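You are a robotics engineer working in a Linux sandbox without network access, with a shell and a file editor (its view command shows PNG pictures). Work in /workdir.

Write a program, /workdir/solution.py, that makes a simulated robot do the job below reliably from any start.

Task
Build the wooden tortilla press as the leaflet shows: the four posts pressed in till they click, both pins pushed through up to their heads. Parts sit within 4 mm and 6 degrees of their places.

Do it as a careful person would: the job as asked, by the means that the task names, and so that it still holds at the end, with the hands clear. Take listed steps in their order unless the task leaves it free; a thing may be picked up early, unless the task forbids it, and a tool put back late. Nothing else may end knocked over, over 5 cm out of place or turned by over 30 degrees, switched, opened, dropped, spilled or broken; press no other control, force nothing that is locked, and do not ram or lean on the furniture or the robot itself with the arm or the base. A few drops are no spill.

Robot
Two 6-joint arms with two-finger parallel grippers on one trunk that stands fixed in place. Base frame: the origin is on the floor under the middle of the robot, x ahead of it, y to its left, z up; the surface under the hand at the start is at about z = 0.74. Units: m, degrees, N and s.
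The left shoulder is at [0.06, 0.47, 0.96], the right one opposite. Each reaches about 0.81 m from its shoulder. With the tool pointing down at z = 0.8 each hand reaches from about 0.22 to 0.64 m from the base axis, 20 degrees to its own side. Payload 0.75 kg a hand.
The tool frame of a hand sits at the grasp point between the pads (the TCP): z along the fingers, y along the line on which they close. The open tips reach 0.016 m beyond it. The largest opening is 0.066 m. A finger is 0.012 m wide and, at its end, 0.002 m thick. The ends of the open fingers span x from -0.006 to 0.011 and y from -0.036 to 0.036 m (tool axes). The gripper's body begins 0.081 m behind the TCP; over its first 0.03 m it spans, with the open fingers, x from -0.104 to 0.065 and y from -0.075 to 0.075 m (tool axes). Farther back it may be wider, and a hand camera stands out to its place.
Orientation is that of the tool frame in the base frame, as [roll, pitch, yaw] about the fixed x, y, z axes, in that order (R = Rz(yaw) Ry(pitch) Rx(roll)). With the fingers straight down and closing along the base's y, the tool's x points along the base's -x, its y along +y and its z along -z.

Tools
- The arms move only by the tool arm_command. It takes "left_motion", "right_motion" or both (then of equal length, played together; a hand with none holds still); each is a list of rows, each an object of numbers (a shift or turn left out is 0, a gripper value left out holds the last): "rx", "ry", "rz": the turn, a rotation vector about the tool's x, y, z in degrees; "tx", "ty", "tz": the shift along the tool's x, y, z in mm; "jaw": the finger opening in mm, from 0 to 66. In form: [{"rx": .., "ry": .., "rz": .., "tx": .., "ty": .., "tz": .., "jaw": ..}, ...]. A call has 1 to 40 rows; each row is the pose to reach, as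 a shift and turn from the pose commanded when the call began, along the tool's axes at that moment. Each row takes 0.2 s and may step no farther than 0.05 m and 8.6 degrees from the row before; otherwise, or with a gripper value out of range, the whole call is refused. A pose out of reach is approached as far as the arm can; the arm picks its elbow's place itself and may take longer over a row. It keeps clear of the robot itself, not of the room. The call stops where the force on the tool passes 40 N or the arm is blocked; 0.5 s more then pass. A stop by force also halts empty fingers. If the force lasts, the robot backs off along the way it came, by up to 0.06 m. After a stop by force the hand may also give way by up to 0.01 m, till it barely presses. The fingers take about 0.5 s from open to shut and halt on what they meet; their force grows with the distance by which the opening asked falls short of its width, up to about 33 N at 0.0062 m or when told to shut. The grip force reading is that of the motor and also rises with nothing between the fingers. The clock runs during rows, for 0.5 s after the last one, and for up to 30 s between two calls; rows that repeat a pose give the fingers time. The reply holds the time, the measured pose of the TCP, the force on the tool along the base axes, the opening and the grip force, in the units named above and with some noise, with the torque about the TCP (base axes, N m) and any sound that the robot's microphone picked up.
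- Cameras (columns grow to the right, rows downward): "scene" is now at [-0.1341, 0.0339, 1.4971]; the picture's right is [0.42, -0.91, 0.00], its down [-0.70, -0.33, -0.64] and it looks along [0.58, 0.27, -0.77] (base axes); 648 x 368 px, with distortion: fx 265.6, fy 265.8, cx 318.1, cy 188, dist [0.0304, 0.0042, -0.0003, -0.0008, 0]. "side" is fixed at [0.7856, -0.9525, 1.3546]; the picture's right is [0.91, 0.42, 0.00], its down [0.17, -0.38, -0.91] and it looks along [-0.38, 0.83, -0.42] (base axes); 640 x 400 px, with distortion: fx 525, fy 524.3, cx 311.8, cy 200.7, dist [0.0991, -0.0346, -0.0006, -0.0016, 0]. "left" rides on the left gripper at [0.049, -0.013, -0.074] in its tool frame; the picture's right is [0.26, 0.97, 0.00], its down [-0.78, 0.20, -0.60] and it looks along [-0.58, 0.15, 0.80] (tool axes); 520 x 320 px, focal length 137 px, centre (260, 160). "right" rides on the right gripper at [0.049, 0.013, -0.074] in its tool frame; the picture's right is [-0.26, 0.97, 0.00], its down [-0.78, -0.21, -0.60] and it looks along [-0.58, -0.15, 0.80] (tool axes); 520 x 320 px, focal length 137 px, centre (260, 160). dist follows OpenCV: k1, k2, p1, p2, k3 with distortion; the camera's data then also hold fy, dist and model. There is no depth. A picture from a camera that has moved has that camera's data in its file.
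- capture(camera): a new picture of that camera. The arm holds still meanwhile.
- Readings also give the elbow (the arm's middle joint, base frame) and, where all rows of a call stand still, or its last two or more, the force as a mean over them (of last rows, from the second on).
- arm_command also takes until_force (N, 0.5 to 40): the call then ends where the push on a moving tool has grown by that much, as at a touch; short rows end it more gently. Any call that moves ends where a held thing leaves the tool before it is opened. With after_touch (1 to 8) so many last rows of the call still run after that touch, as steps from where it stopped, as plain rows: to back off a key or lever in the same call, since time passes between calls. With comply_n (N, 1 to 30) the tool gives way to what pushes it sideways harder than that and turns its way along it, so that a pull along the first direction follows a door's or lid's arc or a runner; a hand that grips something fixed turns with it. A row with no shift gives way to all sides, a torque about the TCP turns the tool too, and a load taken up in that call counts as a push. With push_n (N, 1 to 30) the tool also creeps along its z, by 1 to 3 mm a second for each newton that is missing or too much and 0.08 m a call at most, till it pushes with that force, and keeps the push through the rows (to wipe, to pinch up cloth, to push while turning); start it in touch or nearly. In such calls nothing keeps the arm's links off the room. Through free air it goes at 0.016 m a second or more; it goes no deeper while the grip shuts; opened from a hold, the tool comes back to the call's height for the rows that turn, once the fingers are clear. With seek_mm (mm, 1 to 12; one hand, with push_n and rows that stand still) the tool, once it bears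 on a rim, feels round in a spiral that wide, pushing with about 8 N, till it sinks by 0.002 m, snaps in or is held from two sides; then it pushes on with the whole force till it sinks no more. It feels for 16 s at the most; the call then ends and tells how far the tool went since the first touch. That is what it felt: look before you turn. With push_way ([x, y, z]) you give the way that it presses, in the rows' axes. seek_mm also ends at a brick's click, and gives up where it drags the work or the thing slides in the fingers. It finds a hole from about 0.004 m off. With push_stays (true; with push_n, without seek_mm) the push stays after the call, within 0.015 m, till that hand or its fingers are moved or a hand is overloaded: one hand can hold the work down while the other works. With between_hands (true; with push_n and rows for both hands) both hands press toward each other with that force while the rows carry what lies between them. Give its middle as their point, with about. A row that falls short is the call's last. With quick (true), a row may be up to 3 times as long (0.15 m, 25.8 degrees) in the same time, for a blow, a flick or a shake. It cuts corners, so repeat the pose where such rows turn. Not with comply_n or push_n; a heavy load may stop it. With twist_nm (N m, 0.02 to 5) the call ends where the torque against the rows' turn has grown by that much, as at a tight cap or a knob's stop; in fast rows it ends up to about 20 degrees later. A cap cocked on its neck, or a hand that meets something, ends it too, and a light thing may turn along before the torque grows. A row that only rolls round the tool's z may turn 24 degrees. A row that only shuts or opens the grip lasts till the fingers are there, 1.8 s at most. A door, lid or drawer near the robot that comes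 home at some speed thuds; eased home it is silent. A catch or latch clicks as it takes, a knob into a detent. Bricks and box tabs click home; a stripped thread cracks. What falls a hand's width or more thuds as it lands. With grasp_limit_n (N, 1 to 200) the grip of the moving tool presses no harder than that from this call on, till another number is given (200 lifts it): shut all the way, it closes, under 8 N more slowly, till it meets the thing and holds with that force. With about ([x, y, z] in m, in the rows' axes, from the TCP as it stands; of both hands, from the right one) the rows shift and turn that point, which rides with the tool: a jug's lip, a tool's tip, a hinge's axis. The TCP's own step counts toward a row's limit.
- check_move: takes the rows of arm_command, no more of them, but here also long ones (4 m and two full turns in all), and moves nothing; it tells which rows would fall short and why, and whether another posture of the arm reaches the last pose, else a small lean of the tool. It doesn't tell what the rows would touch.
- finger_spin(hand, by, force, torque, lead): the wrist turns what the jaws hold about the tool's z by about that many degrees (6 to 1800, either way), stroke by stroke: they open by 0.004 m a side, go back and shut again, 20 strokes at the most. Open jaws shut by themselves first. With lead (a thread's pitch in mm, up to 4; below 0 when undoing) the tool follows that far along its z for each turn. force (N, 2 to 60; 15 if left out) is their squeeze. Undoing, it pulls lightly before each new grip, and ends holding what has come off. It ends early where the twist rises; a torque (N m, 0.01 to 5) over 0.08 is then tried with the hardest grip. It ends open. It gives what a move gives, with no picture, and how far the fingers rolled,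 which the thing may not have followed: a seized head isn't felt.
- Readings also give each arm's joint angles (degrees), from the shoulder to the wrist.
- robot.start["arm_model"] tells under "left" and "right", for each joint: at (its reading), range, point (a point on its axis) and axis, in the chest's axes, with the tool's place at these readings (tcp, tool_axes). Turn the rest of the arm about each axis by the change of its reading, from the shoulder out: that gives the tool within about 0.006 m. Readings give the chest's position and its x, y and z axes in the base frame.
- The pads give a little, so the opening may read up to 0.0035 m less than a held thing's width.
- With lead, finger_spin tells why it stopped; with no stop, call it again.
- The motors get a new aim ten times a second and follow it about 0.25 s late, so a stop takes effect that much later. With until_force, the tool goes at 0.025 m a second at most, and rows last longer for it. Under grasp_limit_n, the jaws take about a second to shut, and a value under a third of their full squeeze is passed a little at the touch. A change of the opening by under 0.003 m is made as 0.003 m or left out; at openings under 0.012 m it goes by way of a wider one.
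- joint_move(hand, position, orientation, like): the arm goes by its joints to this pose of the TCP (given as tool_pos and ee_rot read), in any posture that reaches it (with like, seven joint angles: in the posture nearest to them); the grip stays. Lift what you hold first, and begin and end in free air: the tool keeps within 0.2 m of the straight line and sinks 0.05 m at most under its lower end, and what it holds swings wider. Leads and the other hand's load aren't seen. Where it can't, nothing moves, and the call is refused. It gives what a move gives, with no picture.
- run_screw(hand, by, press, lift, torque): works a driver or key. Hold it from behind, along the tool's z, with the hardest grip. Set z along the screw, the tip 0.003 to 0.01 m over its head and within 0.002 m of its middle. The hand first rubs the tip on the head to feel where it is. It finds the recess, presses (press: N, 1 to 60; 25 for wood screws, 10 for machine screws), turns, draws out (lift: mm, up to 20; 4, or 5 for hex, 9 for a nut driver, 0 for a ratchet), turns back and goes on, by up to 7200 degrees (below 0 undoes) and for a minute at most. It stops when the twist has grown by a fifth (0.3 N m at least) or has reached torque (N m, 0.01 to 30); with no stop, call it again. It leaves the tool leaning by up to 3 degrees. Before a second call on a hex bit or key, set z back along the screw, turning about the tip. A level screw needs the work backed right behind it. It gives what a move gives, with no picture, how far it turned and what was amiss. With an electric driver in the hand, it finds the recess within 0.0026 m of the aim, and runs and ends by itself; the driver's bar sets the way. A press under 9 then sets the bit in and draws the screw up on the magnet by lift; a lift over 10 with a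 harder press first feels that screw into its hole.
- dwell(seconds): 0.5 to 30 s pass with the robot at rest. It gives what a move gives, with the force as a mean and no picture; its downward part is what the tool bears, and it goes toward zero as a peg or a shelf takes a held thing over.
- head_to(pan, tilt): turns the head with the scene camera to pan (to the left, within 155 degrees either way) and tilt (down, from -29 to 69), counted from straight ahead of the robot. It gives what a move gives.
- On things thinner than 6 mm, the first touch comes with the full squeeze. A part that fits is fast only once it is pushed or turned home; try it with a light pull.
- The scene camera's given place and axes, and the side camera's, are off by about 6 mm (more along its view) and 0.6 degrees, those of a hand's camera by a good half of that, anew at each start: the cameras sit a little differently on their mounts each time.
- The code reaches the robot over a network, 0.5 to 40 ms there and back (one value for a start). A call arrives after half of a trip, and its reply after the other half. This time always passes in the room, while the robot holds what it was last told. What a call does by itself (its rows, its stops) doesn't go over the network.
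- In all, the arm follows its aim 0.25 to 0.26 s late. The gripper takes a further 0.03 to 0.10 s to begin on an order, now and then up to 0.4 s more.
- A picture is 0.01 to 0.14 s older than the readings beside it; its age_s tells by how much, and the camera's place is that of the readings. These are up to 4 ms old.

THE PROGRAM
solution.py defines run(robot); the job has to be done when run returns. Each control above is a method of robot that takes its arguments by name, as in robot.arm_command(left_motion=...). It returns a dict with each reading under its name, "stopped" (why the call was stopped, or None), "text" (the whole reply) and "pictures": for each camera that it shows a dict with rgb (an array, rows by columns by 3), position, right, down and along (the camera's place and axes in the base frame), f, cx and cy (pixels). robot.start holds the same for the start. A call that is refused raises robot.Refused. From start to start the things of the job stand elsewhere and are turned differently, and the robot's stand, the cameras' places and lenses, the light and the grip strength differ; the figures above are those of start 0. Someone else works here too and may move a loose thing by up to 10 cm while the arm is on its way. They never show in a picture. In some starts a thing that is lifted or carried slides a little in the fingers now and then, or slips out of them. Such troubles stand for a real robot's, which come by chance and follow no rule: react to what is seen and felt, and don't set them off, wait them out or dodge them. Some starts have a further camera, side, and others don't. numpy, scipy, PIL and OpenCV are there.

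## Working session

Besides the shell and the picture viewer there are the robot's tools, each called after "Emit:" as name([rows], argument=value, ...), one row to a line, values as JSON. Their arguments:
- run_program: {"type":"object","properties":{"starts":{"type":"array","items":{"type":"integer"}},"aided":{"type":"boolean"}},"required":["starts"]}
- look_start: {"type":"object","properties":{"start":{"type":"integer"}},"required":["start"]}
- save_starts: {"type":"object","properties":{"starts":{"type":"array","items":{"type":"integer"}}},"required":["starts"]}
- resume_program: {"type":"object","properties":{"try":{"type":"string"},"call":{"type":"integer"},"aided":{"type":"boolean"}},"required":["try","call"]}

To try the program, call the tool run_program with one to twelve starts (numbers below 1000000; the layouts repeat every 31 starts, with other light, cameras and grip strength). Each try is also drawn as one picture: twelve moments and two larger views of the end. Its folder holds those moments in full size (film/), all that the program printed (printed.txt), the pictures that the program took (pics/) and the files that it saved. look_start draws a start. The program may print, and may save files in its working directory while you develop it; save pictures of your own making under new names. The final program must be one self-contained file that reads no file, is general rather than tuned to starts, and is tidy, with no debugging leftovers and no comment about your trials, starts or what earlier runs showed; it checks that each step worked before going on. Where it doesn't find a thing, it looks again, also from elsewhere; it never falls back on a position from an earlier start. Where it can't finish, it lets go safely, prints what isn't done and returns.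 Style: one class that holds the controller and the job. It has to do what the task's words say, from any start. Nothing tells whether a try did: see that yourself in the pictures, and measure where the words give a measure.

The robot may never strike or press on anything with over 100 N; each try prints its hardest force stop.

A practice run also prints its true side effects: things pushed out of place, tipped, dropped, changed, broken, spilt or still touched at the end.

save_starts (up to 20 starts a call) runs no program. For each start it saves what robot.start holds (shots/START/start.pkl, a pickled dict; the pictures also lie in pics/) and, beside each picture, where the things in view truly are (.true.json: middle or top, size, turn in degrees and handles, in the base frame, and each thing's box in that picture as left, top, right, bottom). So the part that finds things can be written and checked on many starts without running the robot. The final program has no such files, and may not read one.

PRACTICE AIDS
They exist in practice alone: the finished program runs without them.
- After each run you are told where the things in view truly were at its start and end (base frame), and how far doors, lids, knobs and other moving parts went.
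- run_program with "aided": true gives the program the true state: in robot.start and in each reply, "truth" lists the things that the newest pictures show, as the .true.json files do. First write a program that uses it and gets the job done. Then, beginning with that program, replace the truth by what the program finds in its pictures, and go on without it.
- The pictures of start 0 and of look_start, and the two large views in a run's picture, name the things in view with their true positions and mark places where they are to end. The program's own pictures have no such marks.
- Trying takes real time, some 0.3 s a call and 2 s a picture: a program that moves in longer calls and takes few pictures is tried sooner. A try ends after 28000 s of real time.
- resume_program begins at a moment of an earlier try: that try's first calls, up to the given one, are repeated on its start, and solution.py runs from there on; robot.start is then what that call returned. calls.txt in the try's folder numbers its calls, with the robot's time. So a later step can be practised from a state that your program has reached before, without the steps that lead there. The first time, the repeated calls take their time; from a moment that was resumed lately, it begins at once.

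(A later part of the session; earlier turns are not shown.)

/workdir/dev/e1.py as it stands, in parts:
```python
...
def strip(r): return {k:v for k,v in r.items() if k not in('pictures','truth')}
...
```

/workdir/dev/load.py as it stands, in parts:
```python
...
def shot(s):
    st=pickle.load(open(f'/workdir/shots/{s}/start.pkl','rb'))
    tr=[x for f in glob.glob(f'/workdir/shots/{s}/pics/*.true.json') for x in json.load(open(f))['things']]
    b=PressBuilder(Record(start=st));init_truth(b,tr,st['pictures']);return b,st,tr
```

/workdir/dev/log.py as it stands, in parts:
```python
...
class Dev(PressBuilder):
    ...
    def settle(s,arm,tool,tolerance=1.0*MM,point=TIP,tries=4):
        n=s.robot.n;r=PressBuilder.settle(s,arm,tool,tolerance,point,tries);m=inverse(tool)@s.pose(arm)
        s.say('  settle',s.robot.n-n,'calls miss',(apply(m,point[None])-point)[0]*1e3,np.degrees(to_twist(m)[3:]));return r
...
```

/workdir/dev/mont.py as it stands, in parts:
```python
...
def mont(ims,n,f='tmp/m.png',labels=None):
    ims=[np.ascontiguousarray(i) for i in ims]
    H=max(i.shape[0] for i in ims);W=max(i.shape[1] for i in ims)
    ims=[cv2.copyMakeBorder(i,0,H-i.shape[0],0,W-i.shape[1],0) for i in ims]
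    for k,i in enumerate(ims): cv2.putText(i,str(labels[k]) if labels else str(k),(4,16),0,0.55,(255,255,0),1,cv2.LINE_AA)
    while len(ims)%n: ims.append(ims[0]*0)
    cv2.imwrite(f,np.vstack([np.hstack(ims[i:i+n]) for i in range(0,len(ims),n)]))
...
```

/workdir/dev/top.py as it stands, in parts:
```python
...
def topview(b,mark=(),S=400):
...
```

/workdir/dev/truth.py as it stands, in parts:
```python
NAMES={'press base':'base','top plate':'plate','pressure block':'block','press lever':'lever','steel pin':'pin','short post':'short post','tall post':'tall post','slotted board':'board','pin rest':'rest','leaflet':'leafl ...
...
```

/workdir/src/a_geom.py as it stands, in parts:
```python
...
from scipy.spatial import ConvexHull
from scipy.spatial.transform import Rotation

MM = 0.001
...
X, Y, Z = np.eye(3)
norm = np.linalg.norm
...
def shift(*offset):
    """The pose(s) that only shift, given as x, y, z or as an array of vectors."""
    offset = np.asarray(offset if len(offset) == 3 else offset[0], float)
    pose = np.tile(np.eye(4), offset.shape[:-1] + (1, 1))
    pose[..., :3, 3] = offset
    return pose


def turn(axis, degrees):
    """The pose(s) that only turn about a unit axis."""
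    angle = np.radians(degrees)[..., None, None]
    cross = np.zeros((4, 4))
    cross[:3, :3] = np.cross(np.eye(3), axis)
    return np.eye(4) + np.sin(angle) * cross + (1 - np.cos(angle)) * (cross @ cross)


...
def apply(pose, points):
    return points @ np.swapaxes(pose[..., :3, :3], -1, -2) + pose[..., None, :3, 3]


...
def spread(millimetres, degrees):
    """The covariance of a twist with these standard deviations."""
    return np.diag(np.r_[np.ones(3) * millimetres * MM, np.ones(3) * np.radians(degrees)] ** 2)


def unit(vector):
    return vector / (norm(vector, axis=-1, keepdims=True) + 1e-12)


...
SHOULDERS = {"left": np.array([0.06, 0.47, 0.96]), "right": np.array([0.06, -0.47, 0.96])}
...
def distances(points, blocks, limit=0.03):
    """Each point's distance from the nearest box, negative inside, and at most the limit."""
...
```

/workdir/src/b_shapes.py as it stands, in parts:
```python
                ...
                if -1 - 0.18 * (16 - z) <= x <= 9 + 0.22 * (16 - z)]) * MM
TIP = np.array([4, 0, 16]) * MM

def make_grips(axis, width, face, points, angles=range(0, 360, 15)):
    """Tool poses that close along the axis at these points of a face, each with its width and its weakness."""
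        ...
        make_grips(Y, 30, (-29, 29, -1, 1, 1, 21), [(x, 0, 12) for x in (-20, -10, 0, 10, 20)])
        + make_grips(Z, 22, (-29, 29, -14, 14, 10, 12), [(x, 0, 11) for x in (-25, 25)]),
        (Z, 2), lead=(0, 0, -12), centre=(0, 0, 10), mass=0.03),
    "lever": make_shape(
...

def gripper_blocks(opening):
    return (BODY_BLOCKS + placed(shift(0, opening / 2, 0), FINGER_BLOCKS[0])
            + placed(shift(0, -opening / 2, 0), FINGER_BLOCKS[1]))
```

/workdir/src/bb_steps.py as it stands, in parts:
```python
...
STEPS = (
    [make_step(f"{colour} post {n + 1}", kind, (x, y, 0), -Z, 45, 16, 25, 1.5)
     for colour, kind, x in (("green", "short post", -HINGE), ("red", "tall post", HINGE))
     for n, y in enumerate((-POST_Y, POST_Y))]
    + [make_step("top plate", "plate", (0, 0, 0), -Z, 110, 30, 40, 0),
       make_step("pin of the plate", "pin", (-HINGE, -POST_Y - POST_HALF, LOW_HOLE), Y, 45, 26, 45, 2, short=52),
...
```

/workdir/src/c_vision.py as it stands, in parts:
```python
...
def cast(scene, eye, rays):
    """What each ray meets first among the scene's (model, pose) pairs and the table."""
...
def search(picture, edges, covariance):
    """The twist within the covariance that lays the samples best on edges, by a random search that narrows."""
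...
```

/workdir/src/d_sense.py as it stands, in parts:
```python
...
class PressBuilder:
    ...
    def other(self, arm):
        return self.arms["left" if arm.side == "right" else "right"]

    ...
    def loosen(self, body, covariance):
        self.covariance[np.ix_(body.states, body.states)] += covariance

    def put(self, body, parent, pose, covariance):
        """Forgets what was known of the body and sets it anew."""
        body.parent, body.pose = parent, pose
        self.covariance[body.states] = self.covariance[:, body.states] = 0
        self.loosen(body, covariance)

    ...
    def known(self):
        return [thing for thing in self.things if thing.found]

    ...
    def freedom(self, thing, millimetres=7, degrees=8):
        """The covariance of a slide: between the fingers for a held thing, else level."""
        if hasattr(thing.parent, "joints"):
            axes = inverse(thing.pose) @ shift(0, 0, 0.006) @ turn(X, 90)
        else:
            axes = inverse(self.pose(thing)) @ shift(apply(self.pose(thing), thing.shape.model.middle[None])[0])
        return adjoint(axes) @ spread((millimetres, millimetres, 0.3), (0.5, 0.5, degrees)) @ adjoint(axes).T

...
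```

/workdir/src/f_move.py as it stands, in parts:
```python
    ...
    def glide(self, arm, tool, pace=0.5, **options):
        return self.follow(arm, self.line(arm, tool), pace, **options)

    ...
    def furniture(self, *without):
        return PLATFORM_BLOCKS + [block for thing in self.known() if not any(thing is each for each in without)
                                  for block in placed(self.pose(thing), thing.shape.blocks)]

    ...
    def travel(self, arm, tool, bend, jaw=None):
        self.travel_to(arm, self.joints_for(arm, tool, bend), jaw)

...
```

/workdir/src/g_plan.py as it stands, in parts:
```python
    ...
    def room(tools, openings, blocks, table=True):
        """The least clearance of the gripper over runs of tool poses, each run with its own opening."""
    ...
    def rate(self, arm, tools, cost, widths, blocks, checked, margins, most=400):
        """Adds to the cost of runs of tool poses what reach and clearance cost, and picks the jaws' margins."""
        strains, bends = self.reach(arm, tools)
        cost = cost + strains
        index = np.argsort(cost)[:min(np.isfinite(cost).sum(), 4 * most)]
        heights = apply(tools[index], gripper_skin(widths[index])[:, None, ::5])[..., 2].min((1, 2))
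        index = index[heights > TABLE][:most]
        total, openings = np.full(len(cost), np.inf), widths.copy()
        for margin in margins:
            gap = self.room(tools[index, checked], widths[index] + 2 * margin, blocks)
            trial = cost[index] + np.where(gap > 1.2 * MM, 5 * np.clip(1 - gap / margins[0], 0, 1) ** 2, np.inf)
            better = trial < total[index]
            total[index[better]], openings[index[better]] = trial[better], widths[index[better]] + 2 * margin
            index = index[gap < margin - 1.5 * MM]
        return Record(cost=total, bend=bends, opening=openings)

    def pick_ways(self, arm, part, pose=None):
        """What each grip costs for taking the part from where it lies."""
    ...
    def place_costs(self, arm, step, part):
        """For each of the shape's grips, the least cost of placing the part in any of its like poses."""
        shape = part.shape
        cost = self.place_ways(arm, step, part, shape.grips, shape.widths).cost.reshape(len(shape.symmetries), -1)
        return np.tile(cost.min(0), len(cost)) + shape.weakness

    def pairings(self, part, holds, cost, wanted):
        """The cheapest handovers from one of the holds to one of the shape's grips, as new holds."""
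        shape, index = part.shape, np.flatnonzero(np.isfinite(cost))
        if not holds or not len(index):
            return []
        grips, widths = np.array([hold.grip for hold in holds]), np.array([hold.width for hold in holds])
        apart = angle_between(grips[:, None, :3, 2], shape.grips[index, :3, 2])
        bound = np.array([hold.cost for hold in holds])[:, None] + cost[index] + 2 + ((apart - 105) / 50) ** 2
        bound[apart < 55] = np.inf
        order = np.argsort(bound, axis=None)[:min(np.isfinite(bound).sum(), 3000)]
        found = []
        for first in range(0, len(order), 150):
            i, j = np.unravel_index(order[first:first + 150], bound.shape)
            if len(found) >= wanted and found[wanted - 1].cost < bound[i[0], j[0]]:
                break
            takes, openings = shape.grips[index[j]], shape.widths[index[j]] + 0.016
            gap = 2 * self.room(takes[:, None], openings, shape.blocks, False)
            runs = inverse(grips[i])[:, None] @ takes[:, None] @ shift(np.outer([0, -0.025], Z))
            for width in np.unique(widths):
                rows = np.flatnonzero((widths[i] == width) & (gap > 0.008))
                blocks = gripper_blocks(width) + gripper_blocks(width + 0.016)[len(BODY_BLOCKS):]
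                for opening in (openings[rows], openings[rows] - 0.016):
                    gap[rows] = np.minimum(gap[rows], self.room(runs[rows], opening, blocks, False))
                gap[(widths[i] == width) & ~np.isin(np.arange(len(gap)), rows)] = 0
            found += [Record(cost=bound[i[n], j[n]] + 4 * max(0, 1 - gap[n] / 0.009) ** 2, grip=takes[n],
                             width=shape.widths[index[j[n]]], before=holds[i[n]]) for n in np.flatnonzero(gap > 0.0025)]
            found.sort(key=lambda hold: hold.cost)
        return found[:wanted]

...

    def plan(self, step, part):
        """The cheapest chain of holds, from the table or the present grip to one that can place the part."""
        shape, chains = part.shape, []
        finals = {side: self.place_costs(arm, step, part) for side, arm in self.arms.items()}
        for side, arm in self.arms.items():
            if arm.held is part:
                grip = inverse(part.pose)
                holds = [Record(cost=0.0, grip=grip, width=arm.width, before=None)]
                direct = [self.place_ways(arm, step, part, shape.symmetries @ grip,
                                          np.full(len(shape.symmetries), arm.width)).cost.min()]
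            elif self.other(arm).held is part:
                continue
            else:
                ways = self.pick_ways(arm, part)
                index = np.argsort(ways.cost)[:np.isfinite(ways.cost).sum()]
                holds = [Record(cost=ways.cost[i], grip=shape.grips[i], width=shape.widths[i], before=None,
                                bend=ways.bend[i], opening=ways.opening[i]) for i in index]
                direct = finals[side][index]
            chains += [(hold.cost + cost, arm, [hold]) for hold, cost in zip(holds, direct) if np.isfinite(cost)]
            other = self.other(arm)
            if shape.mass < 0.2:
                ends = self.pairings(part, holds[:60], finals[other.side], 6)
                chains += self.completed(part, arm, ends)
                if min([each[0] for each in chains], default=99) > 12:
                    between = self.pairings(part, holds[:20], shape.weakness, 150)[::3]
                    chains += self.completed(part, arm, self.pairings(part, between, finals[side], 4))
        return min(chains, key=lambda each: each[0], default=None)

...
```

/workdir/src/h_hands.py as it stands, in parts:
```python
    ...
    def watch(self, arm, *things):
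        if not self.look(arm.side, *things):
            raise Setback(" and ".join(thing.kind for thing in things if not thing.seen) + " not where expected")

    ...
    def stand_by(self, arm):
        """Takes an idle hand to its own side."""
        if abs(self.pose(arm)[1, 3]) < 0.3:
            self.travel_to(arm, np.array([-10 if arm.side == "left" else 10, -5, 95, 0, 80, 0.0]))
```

View /workdir/tmp/m.png

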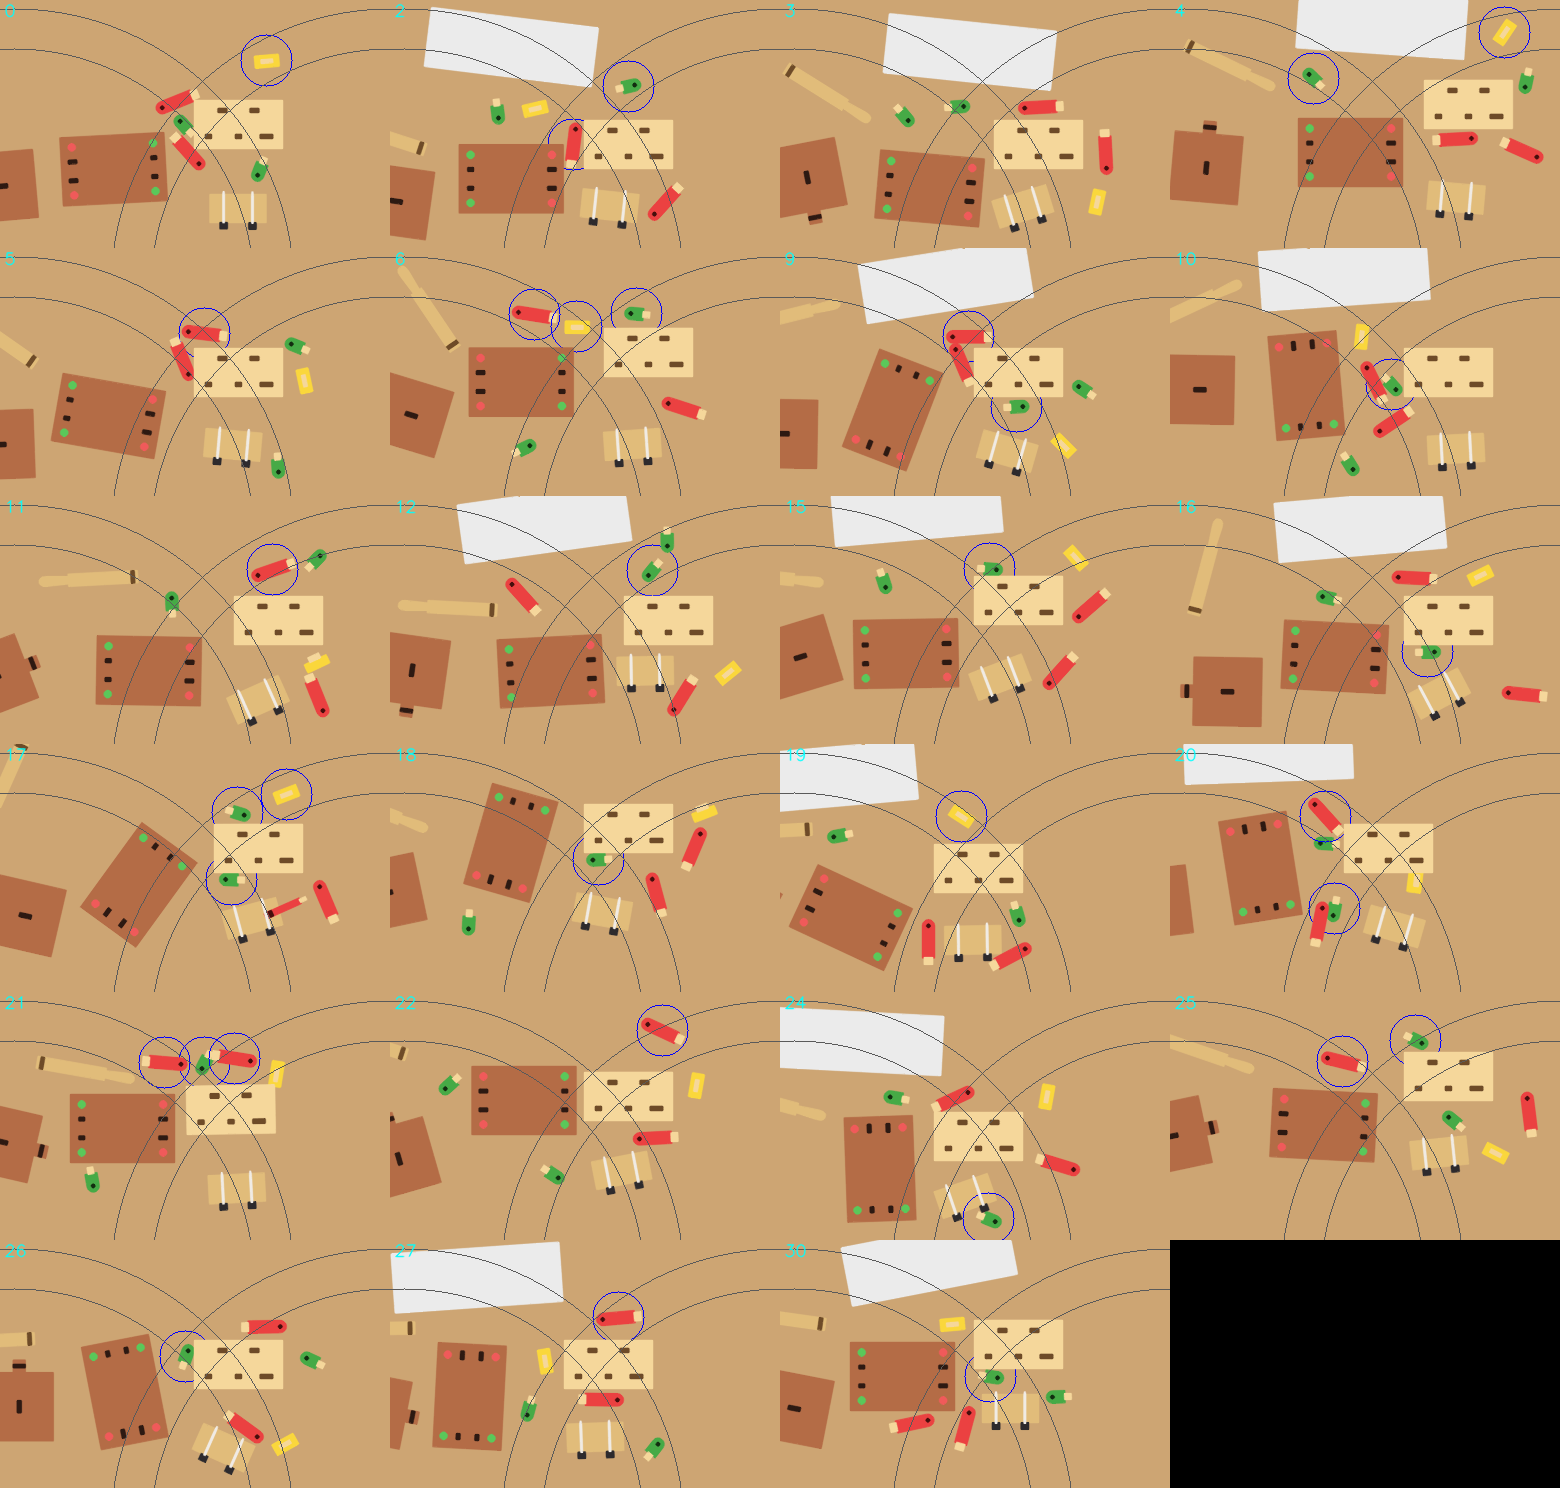

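```bash
cd /workdir && ./py - <<'E'
import re
def sub(f,a,b,n=1):
    s=open(f).read();assert s.count(a)>=1,(f,a);open(f,'w').write(s.replace(a,b) if n==0 else s.replace(a,b,n))
sub('src/b_shapes.py','''        + make_grips(Z, 22, (-29, 29, -14, 14, 10, 12), [(x, 0, 11) for x in (-25, 25)]),''','''        + make_grips(Z, 22, (-29, 29, -14, 14, 10, 12), [(x, 0, 11) for x in (-25, 25)])
        + make_grips(X, 60, (-1, 1, -14, 14, 1, 21), [(0, 0, 12)]),''')
sub('src/g_plan.py','''            gap = self.room(tools[index, checked], widths[index] + 2 * margin, blocks)
''','''            wide = np.minimum(widths[index] + 2 * margin, WIDEST)
            gap = self.room(tools[index, checked], wide, blocks)
''')
sub('src/g_plan.py','trial[better], widths[index[better]] + 2 * margin','trial[better], wide[better]')
sub('src/g_plan.py','takes, openings = shape.grips[index[j]], shape.widths[index[j]] + 0.016','takes, openings = shape.grips[index[j]], np.minimum(shape.widths[index[j]] + 0.016, WIDEST)')
sub('src/g_plan.py','for opening in (openings[rows], openings[rows] - 0.016):','for opening in (openings[rows], shape.widths[index[j[rows]]]):')
sub('src/g_plan.py','def plan(self, step, part):','def plan(self, step, part, pose=None):')
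sub('src/g_plan.py','ways = self.pick_ways(arm, part)\n','ways = self.pick_ways(arm, part, pose)\n')
sub('src/b_shapes.py','TIP = np.array([4, 0, 16]) * MM','TIP, WIDEST = np.array([4, 0, 16]) * MM, 66 * MM')
E
cat > dev/sub.py <<'E'
def sub(f,a,b,n=1):
    f='/workdir/'+f;s=open(f).read();assert s.count(a)>=1,(f,a);open(f,'w').write(s.replace(a,b) if n==0 else s.replace(a,b,n))
def redef(f,name,new):
    """replace a method or function by name"""
    import re
    f='/workdir/'+f;s=open(f).read();m=re.search(r'^( *)def '+name+r'\(.*?(?=^\1(def |@|# ---)|^\S|\Z)',s,re.S|re.M) if re.search(r'^ +def '+name+r'\(',s,re.M) else re.search(r'^def '+name+r'\(.*?(?=^[^\s]|\Z)',s,re.S|re.M)
    assert m,(f,name);old=m.group(0);tail=old[len(old.rstrip('\n')):]
    open(f,'w').write(s[:m.start()]+(new.strip('\n')+tail if new.strip() else '')+s[m.end():])
E
cat > src/hh_drag.py <<'E'

    # ------------------------------------------------------------ dragging

    def top_of(self, part):
        """The point of the part's upper side that lies over its centre."""
        above = apply(self.pose(part), part.shape.centre[None])[0] + 0.2 * Z
        return above - Z * cast([(part.shape.model, self.pose(part))], above, -Z[None]).depth[0]

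    def touch_ways(self, points, *without):
        """The best arm, orientation and wrist's bend for running the shut fingertips over these points."""
        options = []
        for arm in self.arms.values():
            outward = np.degrees(np.arctan2(*(points[0] - SHOULDERS[arm.side])[1::-1]))
            tilt, lean, spin = np.array(np.meshgrid(np.arange(0, 61, 7.5), outward + np.arange(-40, 41, 20),
                                                    np.arange(0, 360, 30))).reshape(3, -1)
            turns = turn(Z, lean) @ turn(Y, -tilt) @ turn(Z, spin) @ turn(X, 180)
            turns = turns @ shift(-TIP - 5 * MM * np.outer(-np.clip(4 * turns[:, 2, 0], -1, 1), X))
            runs = shift(np.array([*points, points[0] + 0.03 * Z, points[-1] + 0.03 * Z])) @ turns[:, None]
            ways = self.rate(arm, runs, (tilt / 35) ** 2 + turns[:, 2, 0] ** 2, np.zeros(len(runs)) - 8 * MM,
                             self.furniture(*without), slice(0, len(points)), (4 * MM,), 100)
            i = ways.cost.argmin()
            options.append(Record(cost=ways.cost[i], arm=arm, turn=turns[i], bend=ways.bend[i]))
        return min(options, key=lambda option: option.cost)

    def drag_routes(self, part):
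        """Where one or two straight drags take the part: the cost, the first drag and both together."""
        cell, size = 5 * MM, 64
        points, top = apply(self.pose(part), part.shape.skin), self.top_of(part)
        light = [thing for thing in self.known() if thing.parent is None and 0 < thing.shape.mass < 0.034]
        grid = np.stack(np.meshgrid(*[np.arange(-size, size + 1) * cell] * 2, [0], indexing="ij"), -1)[:, :, 0]
        hard, soft = (distances(points + grid[:, :, None], self.furniture(part, *without), 0.012).min(2)
                      for without in (light, ()))
        far = np.min([norm((grid + top - shoulder)[..., :2], axis=2) for shoulder in SHOULDERS.values()], 0)
        toll = 8 + 30 * (1 - hard / 0.012) + 120 * (soft < min(0, soft[size, size]) - MM) + 600 * np.maximum(far - 0.68, 0)
        toll[(hard < min(hard[size, size], 3 * MM) - MM) | (far > 0.735) | (grid[..., 0] + top[0] < 0.25)] = np.inf
        toll[[0, -1]] = toll[:, [0, -1]] = np.inf
        strides = turn(Z, np.arange(0, 360, 7.5))[:, None, :3, 0] * cell * np.arange(1, 41)[:, None]

        def onward(starts, rays):
            cells = np.clip(np.rint((starts[:, None, None] + rays) / cell).astype(int) + size, 0, 2 * size)
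            return (np.cumsum(toll[cells[..., 0], cells[..., 1]], 2) * cell)[:, :, 3::4].reshape(len(starts), -1)

        firsts, cost = strides[:, 3::4].reshape(-1, 3), onward(np.zeros((1, 3)), strides)[0]
        firsts, cost = firsts[np.isfinite(cost)], cost[np.isfinite(cost)]
        if not len(cost):
            return []
        seconds = np.vstack([np.zeros(3), strides[::2, 3::4].reshape(-1, 3)])
        cost = cost[:, None] + np.c_[np.zeros(len(cost)), onward(firsts, strides[::2]) + 1]
        i, j = np.unravel_index(np.argsort(cost, axis=None)[:np.isfinite(cost).sum()], cost.shape)
        ends = firsts[i] + seconds[j]
        kept = np.sort(np.unique(np.rint(ends / 0.025), axis=0, return_index=True)[1])
        return [Record(cost=cost[i[k], j[k]], first=firsts[i[k]], whole=ends[k]) for k in kept]

    def plan_drag(self, step, part):
        """The drag after which the part is handled best, or None."""
        pose, top, routes, best = self.pose(part), self.top_of(part), [], None
        for route in self.drag_routes(part)[:250]:
            if len(routes) > 3 and route.cost + 1 > routes[3].bound:
                break
            end = shift(route.whole) @ pose
            arm = min(self.arms.values(), key=lambda arm: norm(end[:3, 3] - SHOULDERS[arm.side]))
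            route.bound = route.cost + 2 * self.pick_ways(arm, part, end).cost.min()
            routes = sorted(routes + [route], key=lambda route: route.bound)
        for route in routes[:8]:
            if not np.isfinite(route.bound) or (best and route.bound + 3 > best.total):
                break
            route.touch = self.touch_ways(top + np.outer(np.linspace(0, 1, 5), route.first), part)
            after = self.plan(step, part, shift(route.whole) @ pose) if np.isfinite(route.touch.cost) else None
            if after:
                route.after, route.total = after[0], route.bound + route.touch.cost / 3 + after[0]
                best = route if best is None or route.total < best.total else best
        return best

    def press_on(self, touch, part, top):
        """Sets the shut fingertips on the part, at the point that the function top gives."""
        arm = touch.arm
        self.stand_by(self.other(arm))
        self.travel(arm, shift(top(part) + 0.03 * Z) @ touch.turn, touch.bend, 0.04)
        self.watch(arm, part)
        self.glide(arm, shift(top(part) + 0.008 * Z) @ touch.turn, jaw=0)
        self.settle(arm, shift(top(part) + 0.006 * Z) @ touch.turn, 2 * MM)
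        self.glide(arm, shift(top(part)) @ touch.turn, 0.2, push=-2 * Z)

    def drag(self, part, route):
        """Slides the part over the table under the fingertips."""
        arm = route.touch.arm
        self.press_on(route.touch, part, self.top_of)
        start, way, force = self.pose(arm), unit(route.first), 5 + 10 * part.shape.mass
        part.sure = False
        try:
            self.glide(arm, start, 0.3, push=-force * Z)
            for drag in (0.2, 0.4, 0.6):
                self.glide(arm, shift(route.first) @ start, 0.2, push=force * (drag * way - Z))
                if (self.pose(arm) - start)[:3, 3] @ way > norm(route.first) - 8 * MM:
                    break
        finally:
            part.pose = shift((self.pose(arm) - start)[:3, 3] * [0.95, 0.95, 0]) @ part.pose
            self.loosen(part, self.freedom(part, 10, 15))
        self.glide(arm, self.pose(arm), 0.3, push=-force / 2 * Z)
        self.glide(arm, shift(0, 0, 0.03) @ self.pose(arm), 0.3)
E
cat > dev/dragstat.py <<'E'
import sys
from dev.load import *
for s in map(int,sys.argv[1:]):
    b,st,tr=shot(s);o=f'{s:2d}';t0=time.time()
    for step in STEPS:
        if step.kind in('plate','pin','lever'):
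            p=[p for p in b.things if p.kind==step.kind and not p.done][0]
        else:
          for k in range(4):
            ps=[(b.plan(step,p),p) for p in b.things if p.kind==step.kind and not p.done]
            pl,p=min(ps,key=lambda x:x[0][0] if x[0] else 99);c=pl[0] if pl else 99
            if c<8: break
            ds=[(b.plan_drag(step,q),q) for _,q in ps];d,q=min(ds,key=lambda x:x[0].total if x[0] else 99)
            if not d or d.after+d.cost/2+2>c: break
            o+=' [%.0f>%s %d%s c%.1f t%.1f]'%(c,d.touch.arm.side[0],norm(d.first)*100,'+%d'%(norm(d.whole-d.first)*100) if norm(d.whole-d.first)>0 else '',d.cost,d.touch.cost);q.pose=shift(d.first)@q.pose
          o+=' %s%d:%.1f'%(pl[1].side[0],len(pl[2]),pl[0]) if pl else ' FAIL'
        p.done=True;b.put(p,b.base,step.place,spread(.1,.1))
    print(o,'%.0fs'%(time.time()-t0),flush=True)
E
(./py dev/dragstat.py $(seq 0 2 30) > tmp/ps0.txt 2>&1 & ./py dev/dragstat.py $(seq 1 2 29) > tmp/ps1.txt 2>&1; wait); sort -n tmp/ps0.txt tmp/ps1.txt
```

```text
 0 r2:3.9 [11>l 2 c0.3 t0.0] l2:5.8 r2:6.0 l3:8.2 [15>r 6 c0.5 t0.4] r2:5.4 25s
 1 r2:3.9 l3:10.6 r2:5.7 r2:7.1 r2:5.5 17s
 2 [11>r 6 c0.5 t0.2] r2:3.9 l3:10.5 r2:4.3 [99>l 8 c1.4 t0.1] l2:6.3 l1:1.0 42s
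 3 l2:11.6 [99>l 6 c0.5 t0.1] l3:10.5 r2:4.3 r2:5.1 r1:2.0 44s
 4 r2:4.2 [99>l 6 c0.5 t0.2] l2:11.3 r2:4.7 [9>r 2 c0.2 t0.0] r2:5.4 r1:5.6 17s
 5 r2:3.9 r2:3.9 [10>r 20 c1.6 t1.1] r2:4.3 [10>l 6 c0.7 t0.1] l2:5.9 r2:6.1 19s
 6 [8>r 18 c1.4 t0.4] r2:3.9 l2:5.6 r2:4.3 [99>l 6 c0.5 t0.3] l3:7.6 [99>l 12 c1.0 t0.8] l1:1.4 24s
 7 r2:3.9 r2:4.7 r2:4.7 r2:7.1 r1:5.5 5s
 8 r2:3.9 l1:11.2 r2:4.6 l2:4.8 l1:4.2 5s
 9 r2:3.9 [99>r 2 c0.2 t0.0] r2:3.9 [9>l 6 c1.4 t0.0] r2:5.2 l3:10.8 r2:5.3 56s
10 r2:3.9 [99>r 8 c1.3 t0.2] r2:5.0 r2:4.4 r2:4.4 l1:2.4 8s
11 r2:4.0 [99>l 6 c0.5 t0.0] l3:10.6 r2:4.3 [99>r 6 c0.5 t0.1] r2:4.3 r2:5.2 36s
12 [15>r 8 c0.6 t0.2] r2:3.9 [99>r 10 c0.8 t0.9] r2:4.0 r2:4.3 l2:4.3 r1:1.7 26s
13 r2:3.9 r2:6.9 r2:4.3 l3:8.5 l1:3.2 17s
14 r2:5.8 l3:9.3 r2:4.3 l2:4.9 r1:1.8 18s
15 l3:10.5 [99>l 6+15 c4.5 t4.0] [99>l 16 c1.4 t1.9] l3:10.5 r2:4.3 r2:4.3 r2:5.6 69s
16 [9>r 4 c0.4 t0.0] r2:3.9 l1:11.7 r2:4.6 r2:5.0 r1:1.9 25s
17 [99>r 6 c0.6 t0.0] r2:4.2 [99>r 2+20 c3.0 t0.5] [18>r 20 c2.3 t0.4] r2:4.3 r2:3.8 r2:4.3 FAIL 38s
18 [99>r 6 c0.5 t0.2] r2:4.8 FAIL r2:4.3 r2:4.3 r2:5.2 42s
19 r2:3.9 l3:10.6 r2:4.7 l3:8.5 [11>l 16 c1.3 t0.8] l1:1.0 33s
20 l3:7.7 [99>l 6 c0.5 t0.0] r2:4.7 [11>l 8 c0.9 t0.4] l3:8.5 l3:8.5 l1:2.7 51s
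21 l3:10.5 [99>l 8+20 c8.4 t4.1] [99>l 6+12 c3.6 t3.4] [12>l 10 c0.9 t1.3] l3:8.0 [99>r 8+13 c2.8 t0.7] [99>r 16 c1.3 t0.5] r2:4.3 [99>l 4 c0.4 t0.4] l2:8.2 r2:5.2 97s
22 r2:5.5 l2:7.5 r2:4.3 [99>r 8 c0.7 t1.1] r2:4.5 FAIL 10s
23 r2:3.9 l3:10.2 r2:5.1 r2:6.7 r2:5.3 19s
24 l3:10.6 FAIL r2:4.3 l3:7.5 r2:6.5 19s
25 r2:5.2 [99>r 16+12 c3.8 t1.4] [11>r 13 c1.1 t0.4] r2:3.9 r2:4.3 [99>l 12 c1.0 t0.9] l3:7.6 r1:4.0 21s
26 r2:3.9 [99>l 6 c0.8 t0.1] [9>l 8 c0.6 t0.0] r2:5.7 r2:4.4 r2:5.5 r2:6.2 32s
27 r2:3.9 l3:10.6 r2:7.6 [99>r 13 c1.1 t0.5] r2:4.3 l1:1.0 22s
28 r2:3.9 r2:6.9 r2:4.3 r2:5.2 r1:1.3 2s
29 r2:3.9 r2:6.2 r2:4.3 l3:8.5 l1:1.2 21s
30 r2:3.9 [99>r 6 c0.9 t0.2] r2:4.5 r2:4.3 l2:8.3 l1:2.4 18s
```

```bash
cd /workdir && cat > tmp/a.py <<'E'
from dev.load import *
from dev.top import topview
from dev.mont import mont
ims=[]
for s,k in((17,6),(18,1),(22,6),(24,1)):
    b,st,tr=shot(s)
    for step in STEPS[:k]:
        ps=[(b.plan(step,p),p) for p in b.things if p.kind==step.kind and not p.done]
        pl,p=min(ps,key=lambda x:x[0][0] if x[0] else 99);p.done=True;b.put(p,b.base,step.place,spread(.1,.1))
    step=STEPS[k];p=[p for p in b.things if p.kind==step.kind and not p.done][0]
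    R=b.drag_routes(p);print(s,b.pose(p)[:3,3],[t for t in tr if NAMES.get(t['name'])==p.kind][:2] if s==24 else '',len(R),[b.place_costs(a,step,p).min() for a in b.arms.values()],[b.pick_ways(a,p).cost.min() for a in b.arms.values()])
    for r in R[:60:6]:
        e=shift(r.whole)@b.pose(p);pl=b.plan(step,p,e)
        print('  ',r.whole[:2],'%.1f'%r.cost,[round(b.pick_ways(a,p,e).cost.min(),1) for a in b.arms.values()],round(b.touch_ways(b.top_of(p)+np.outer(np.linspace(0,1,5),r.first),p).cost,1),pl and pl[0])
    ims.append(topview(b,[p],700)[:,190:])
mont(ims,2)
E
./py tmp/a.py
```

```text
17 [ 0.66 -0.21  0.75]  275 [np.float64(0.6027944918878063), np.float64(3.387634005050865)] [np.float64(inf), np.float64(2.6639260760293944)]
   [0.02 0.  ] 0.2 [np.float64(inf), np.float64(2.7)] 0.6 None
   [ 0.01 -0.01] 0.2 [np.float64(inf), np.float64(2.7)] 0.4 None
   [-0.02  0.06] 0.5 [np.float64(inf), np.float64(2.7)] 0.4 8.848884415900407
   [-0.04 -0.04] 0.5 [np.float64(inf), np.float64(1.7)] 0.4 None
   [-0.03 -0.07] 0.6 [np.float64(inf), np.float64(1.7)] 0.4 None
   [0.06 0.02] 0.8 [np.float64(inf), np.float64(4.2)] 1.7 7.863708625145481
   [-0.03  0.1 ] 0.8 [np.float64(inf), np.float64(2.7)] 0.7 8.128156279686973
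   [-0.02 -0.12] 1.0 [np.float64(inf), np.float64(1.5)] 0.4 None
   [-0.   -0.14] 1.1 [np.float64(inf), np.float64(2.4)] 0.4 None
   [0.04 0.07] 1.2 [np.float64(inf), np.float64(3.9)] 1.7 7.522908981323734
18 [ 0.49 -0.03  0.75]  197 [np.float64(2.101145594812126), np.float64(inf)] [np.float64(inf), np.float64(inf)]
   [-0.02  0.01] 0.2 [np.float64(1.4), np.float64(1.5)] 0.2 6.057288572846392
   [-0.05 -0.03] 0.5 [np.float64(1.4), np.float64(0.8)] 0.2 5.387950276919945
   [-0.01  0.04] 0.7 [np.float64(1.2), np.float64(inf)] 0.4 8.77172870342047
   [-0.07 -0.03] 0.9 [np.float64(inf), np.float64(inf)] 0.2 None
   [-0.03  0.1 ] 1.2 [np.float64(0.8), np.float64(inf)] 0.4 None
   [-0.01 -0.08] 1.5 [np.float64(inf), np.float64(3.6)] 0.2 8.968586054692434
   [-0.01 -0.09] 1.9 [np.float64(inf), np.float64(inf)] 0.2 None
   [0.02 0.1 ] 2.2 [np.float64(0.9), np.float64(inf)] 0.2 9.858357389670354
   [-0.01 -0.18] 2.6 [np.float64(inf), np.float64(3.4)] 0.2 7.941426290910117
   [-0.14  0.14] 2.8 [np.float64(0.8), np.float64(3.7)] 0.5 8.412409295408125
22 [ 0.55 -0.26  0.75]  403 [np.float64(0.6027944920290007), np.float64(inf)] [np.float64(inf), np.float64(0.3606705566782655)]
   [0.02 0.  ] 0.2 [np.float64(inf), np.float64(0.4)] 0.0 None
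   [ 0.01 -0.01] 0.2 [np.float64(inf), np.float64(0.4)] 0.0 None
   [ 0.04 -0.05] 0.5 [np.float64(inf), np.float64(0.4)] 0.0 None
   [0.06 0.02] 0.5 [np.float64(inf), np.float64(0.4)] 0.0 None
   [-0.07  0.03] 0.6 [np.float64(inf), np.float64(0.8)] 0.0 None
   [-0.07 -0.03] 0.6 [np.float64(inf), np.float64(0.4)] 0.0 None
   [-0.07 -0.07] 0.8 [np.float64(inf), np.float64(0.4)] 0.0 None
   [ 0.04 -0.09] 0.8 [np.float64(inf), np.float64(0.4)] 0.0 None
   [0.07 0.04] 0.9 [np.float64(inf), np.float64(0.5)] 0.1 5.521999630614011
   [ 0.02 -0.12] 1.0 [np.float64(inf), np.float64(0.4)] 0.0 None
24 [ 0.22 -0.    0.75] [{'name': 'short post', 'centre': [0.516, 0.215, 0.747], 'size': [0.03, 0.015, 0.062], 'yaw': 170.0, 'tilt': 90, 'foot_top_z': [0.74, 0.755], 'box': [379, 221, 398, 237]}, {'name': 'short post', 'centre': [0.213, -0.017, 0.747], 'size': [0.03, 0.015, 0.062], 'yaw': -22.0, 'tilt': 90, 'foot_top_z': [0.74, 0.755], 'box': [217, 236, 240, 252]}] 0 [np.float64(0.5608980433599617), np.float64(inf)] [np.float64(inf), np.float64(inf)]
```

```bash
cd /workdir && ./py - <<'E'
from dev.sub import *
sub('src/g_plan.py','''        bound[apart < 55] = np.inf
''','''        given, taken = finger_cores(grips, widths), finger_cores(shape.grips[index], shape.widths[index])
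        bound[(apart < 55) | (cdist(given.reshape(-1, 3), taken.reshape(-1, 3)).reshape(len(given), 6, -1, 6)
                              .min((1, 3)) < 0.012)] = np.inf
''')
sub('src/a_geom.py','from scipy.spatial.transform','from scipy.spatial.distance import cdist\nfrom scipy.spatial.transform')
sub('src/b_shapes.py','''def gripper_blocks(opening):''','''def finger_cores(tools, openings):
    """Six points within the fingers for each tool pose."""
    points = np.array([(4, way * y, z) for y, z in ((1, 13), (3, 3), (6, -10)) for way in (1, -1)]) * MM
    return apply(tools, points + np.sign(points) * Y * openings[:, None, None] / 2)


def gripper_blocks(opening):''')
sub('src/g_plan.py','holds[:60]','holds[:200]')
sub('src/g_plan.py','holds[:20]','holds[:100]')
sub('src/hh_drag.py','''(grid[..., 0] + top[0] < 0.25)''','''(grid[..., 0] < min(0.25 - top[0], 0))''')
E
(./py dev/dragstat.py $(seq 0 2 30) > tmp/ps0.txt 2>&1 & ./py dev/dragstat.py $(seq 1 2 29) > tmp/ps1.txt 2>&1; wait); sort -n tmp/ps0.txt tmp/ps1.txt
```

```text
 0 r2:3.9 [11>l 2 c0.3 t0.0] l2:5.8 r2:6.0 l3:8.2 [14>r 6 c0.5 t0.4] r2:5.4 25s
 1 r2:3.9 l3:10.6 r2:5.7 r2:7.1 r2:5.5 18s
 2 [11>r 6 c0.5 t0.2] r2:3.9 l3:10.6 r2:4.3 [99>l 8 c1.4 t0.1] l2:6.3 l1:1.0 42s
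 3 l2:11.6 [99>l 6 c0.5 t0.1] l3:10.5 r2:4.3 r2:5.1 r1:2.0 42s
 4 r2:4.2 [99>l 6 c0.5 t0.2] [11>l 2 c0.2 t0.0] l3:8.5 r2:4.7 [9>r 2 c0.2 t0.0] r2:5.4 r1:5.6 26s
 5 r2:3.9 r2:3.9 [10>r 20 c1.6 t1.1] r2:4.3 [10>l 6 c0.7 t0.1] l2:5.9 r2:5.6 19s
 6 [8>r 18 c1.4 t0.4] r2:3.9 l2:5.6 r2:4.3 [99>l 6 c0.5 t0.3] l3:7.6 [99>l 12 c1.0 t0.8] l1:1.4 25s
 7 r2:3.9 r2:4.7 r2:4.7 r2:7.1 r1:5.5 4s
 8 r2:3.9 l1:11.2 r2:4.6 l2:4.8 l1:4.2 5s
 9 r2:3.9 [99>r 2 c0.2 t0.0] r2:3.9 [9>l 6 c1.4 t0.0] r2:5.2 l3:10.8 r2:5.3 53s
10 r2:3.9 [99>r 8 c1.3 t0.2] r2:5.0 r2:4.4 r2:4.4 l1:2.4 7s
11 r2:4.0 [99>l 6 c0.5 t0.0] l3:10.6 r2:4.3 [99>r 6 c0.5 t0.1] r2:4.3 r2:5.2 33s
12 [14>r 8 c0.6 t0.2] r2:3.9 [99>r 10 c0.8 t0.9] r2:4.0 r2:4.3 l2:4.3 r1:1.7 22s
13 r2:3.9 r2:6.9 r2:4.3 l3:8.4 l1:3.2 17s
14 r2:5.8 l3:7.7 r2:4.3 l2:4.9 r1:1.8 5s
15 l3:10.5 [99>l 6+13 c4.3 t4.0] [99>l 13 c1.3 t1.9] l3:10.6 r2:4.3 r2:4.3 r2:5.5 60s
16 l3:7.7 [99>r 4 c0.4 t0.0] r2:3.9 r2:4.6 r2:5.0 r1:1.9 16s
17 [99>r 6 c0.6 t0.0] r2:4.2 [99>r 2+20 c3.0 t0.5] [18>r 20 c2.3 t0.4] r2:4.3 r2:3.8 r2:4.3 [99>r 13 c1.1 t0.4] r2:7.5 41s
18 [99>r 6 c0.5 t0.2] r2:4.8 FAIL r2:4.3 r2:4.3 r2:5.2 32s
19 r2:3.9 l3:10.6 r2:4.7 l3:8.4 [11>l 16 c1.3 t0.8] l1:1.0 38s
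20 l3:7.6 [99>l 6 c0.5 t0.0] r2:4.7 [11>l 8 c0.9 t0.4] l3:8.4 l3:8.4 l1:2.7 49s
21 l3:10.6 [99>l 8+20 c8.4 t4.1] [99>l 6+12 c3.6 t3.4] [12>l 10 c0.9 t1.3] l3:8.1 [99>r 8+13 c2.8 t0.7] [99>r 16 c1.3 t0.5] r2:4.3 [99>l 4 c0.4 t0.4] l2:8.2 r2:5.0 92s
22 r2:5.5 l2:7.5 r2:4.3 [99>r 8 c0.7 t1.1] r2:4.5 r2:5.7 6s
23 r2:3.9 l3:10.2 r2:5.1 r2:6.7 r2:5.3 16s
24 [11>r 14 c1.9 t0.0] r2:3.9 [11>l 2 c0.2 t0.0] l3:7.7 r2:4.3 l3:7.5 r2:5.5 47s
25 r2:5.2 [99>r 16+12 c3.8 t1.4] [11>r 13 c1.1 t0.4] r2:3.9 r2:4.3 [99>l 12 c1.0 t0.9] l3:7.7 r1:4.0 23s
26 r2:3.9 [99>l 6 c0.8 t0.1] [8>l 8 c0.6 t0.0] r2:5.7 r2:4.4 r2:5.5 r2:5.6 30s
27 r2:3.9 l3:10.6 r2:7.6 [99>r 13 c1.1 t0.5] r2:4.3 l1:1.0 22s
28 r2:3.9 r2:6.9 r2:4.3 r2:5.2 r1:1.3 3s
29 r2:3.9 r2:6.2 r2:4.3 l3:8.4 l1:1.2 20s
30 r2:3.9 [99>r 6 c0.9 t0.2] r2:4.5 r2:4.3 l2:8.3 l1:2.4 18s
```

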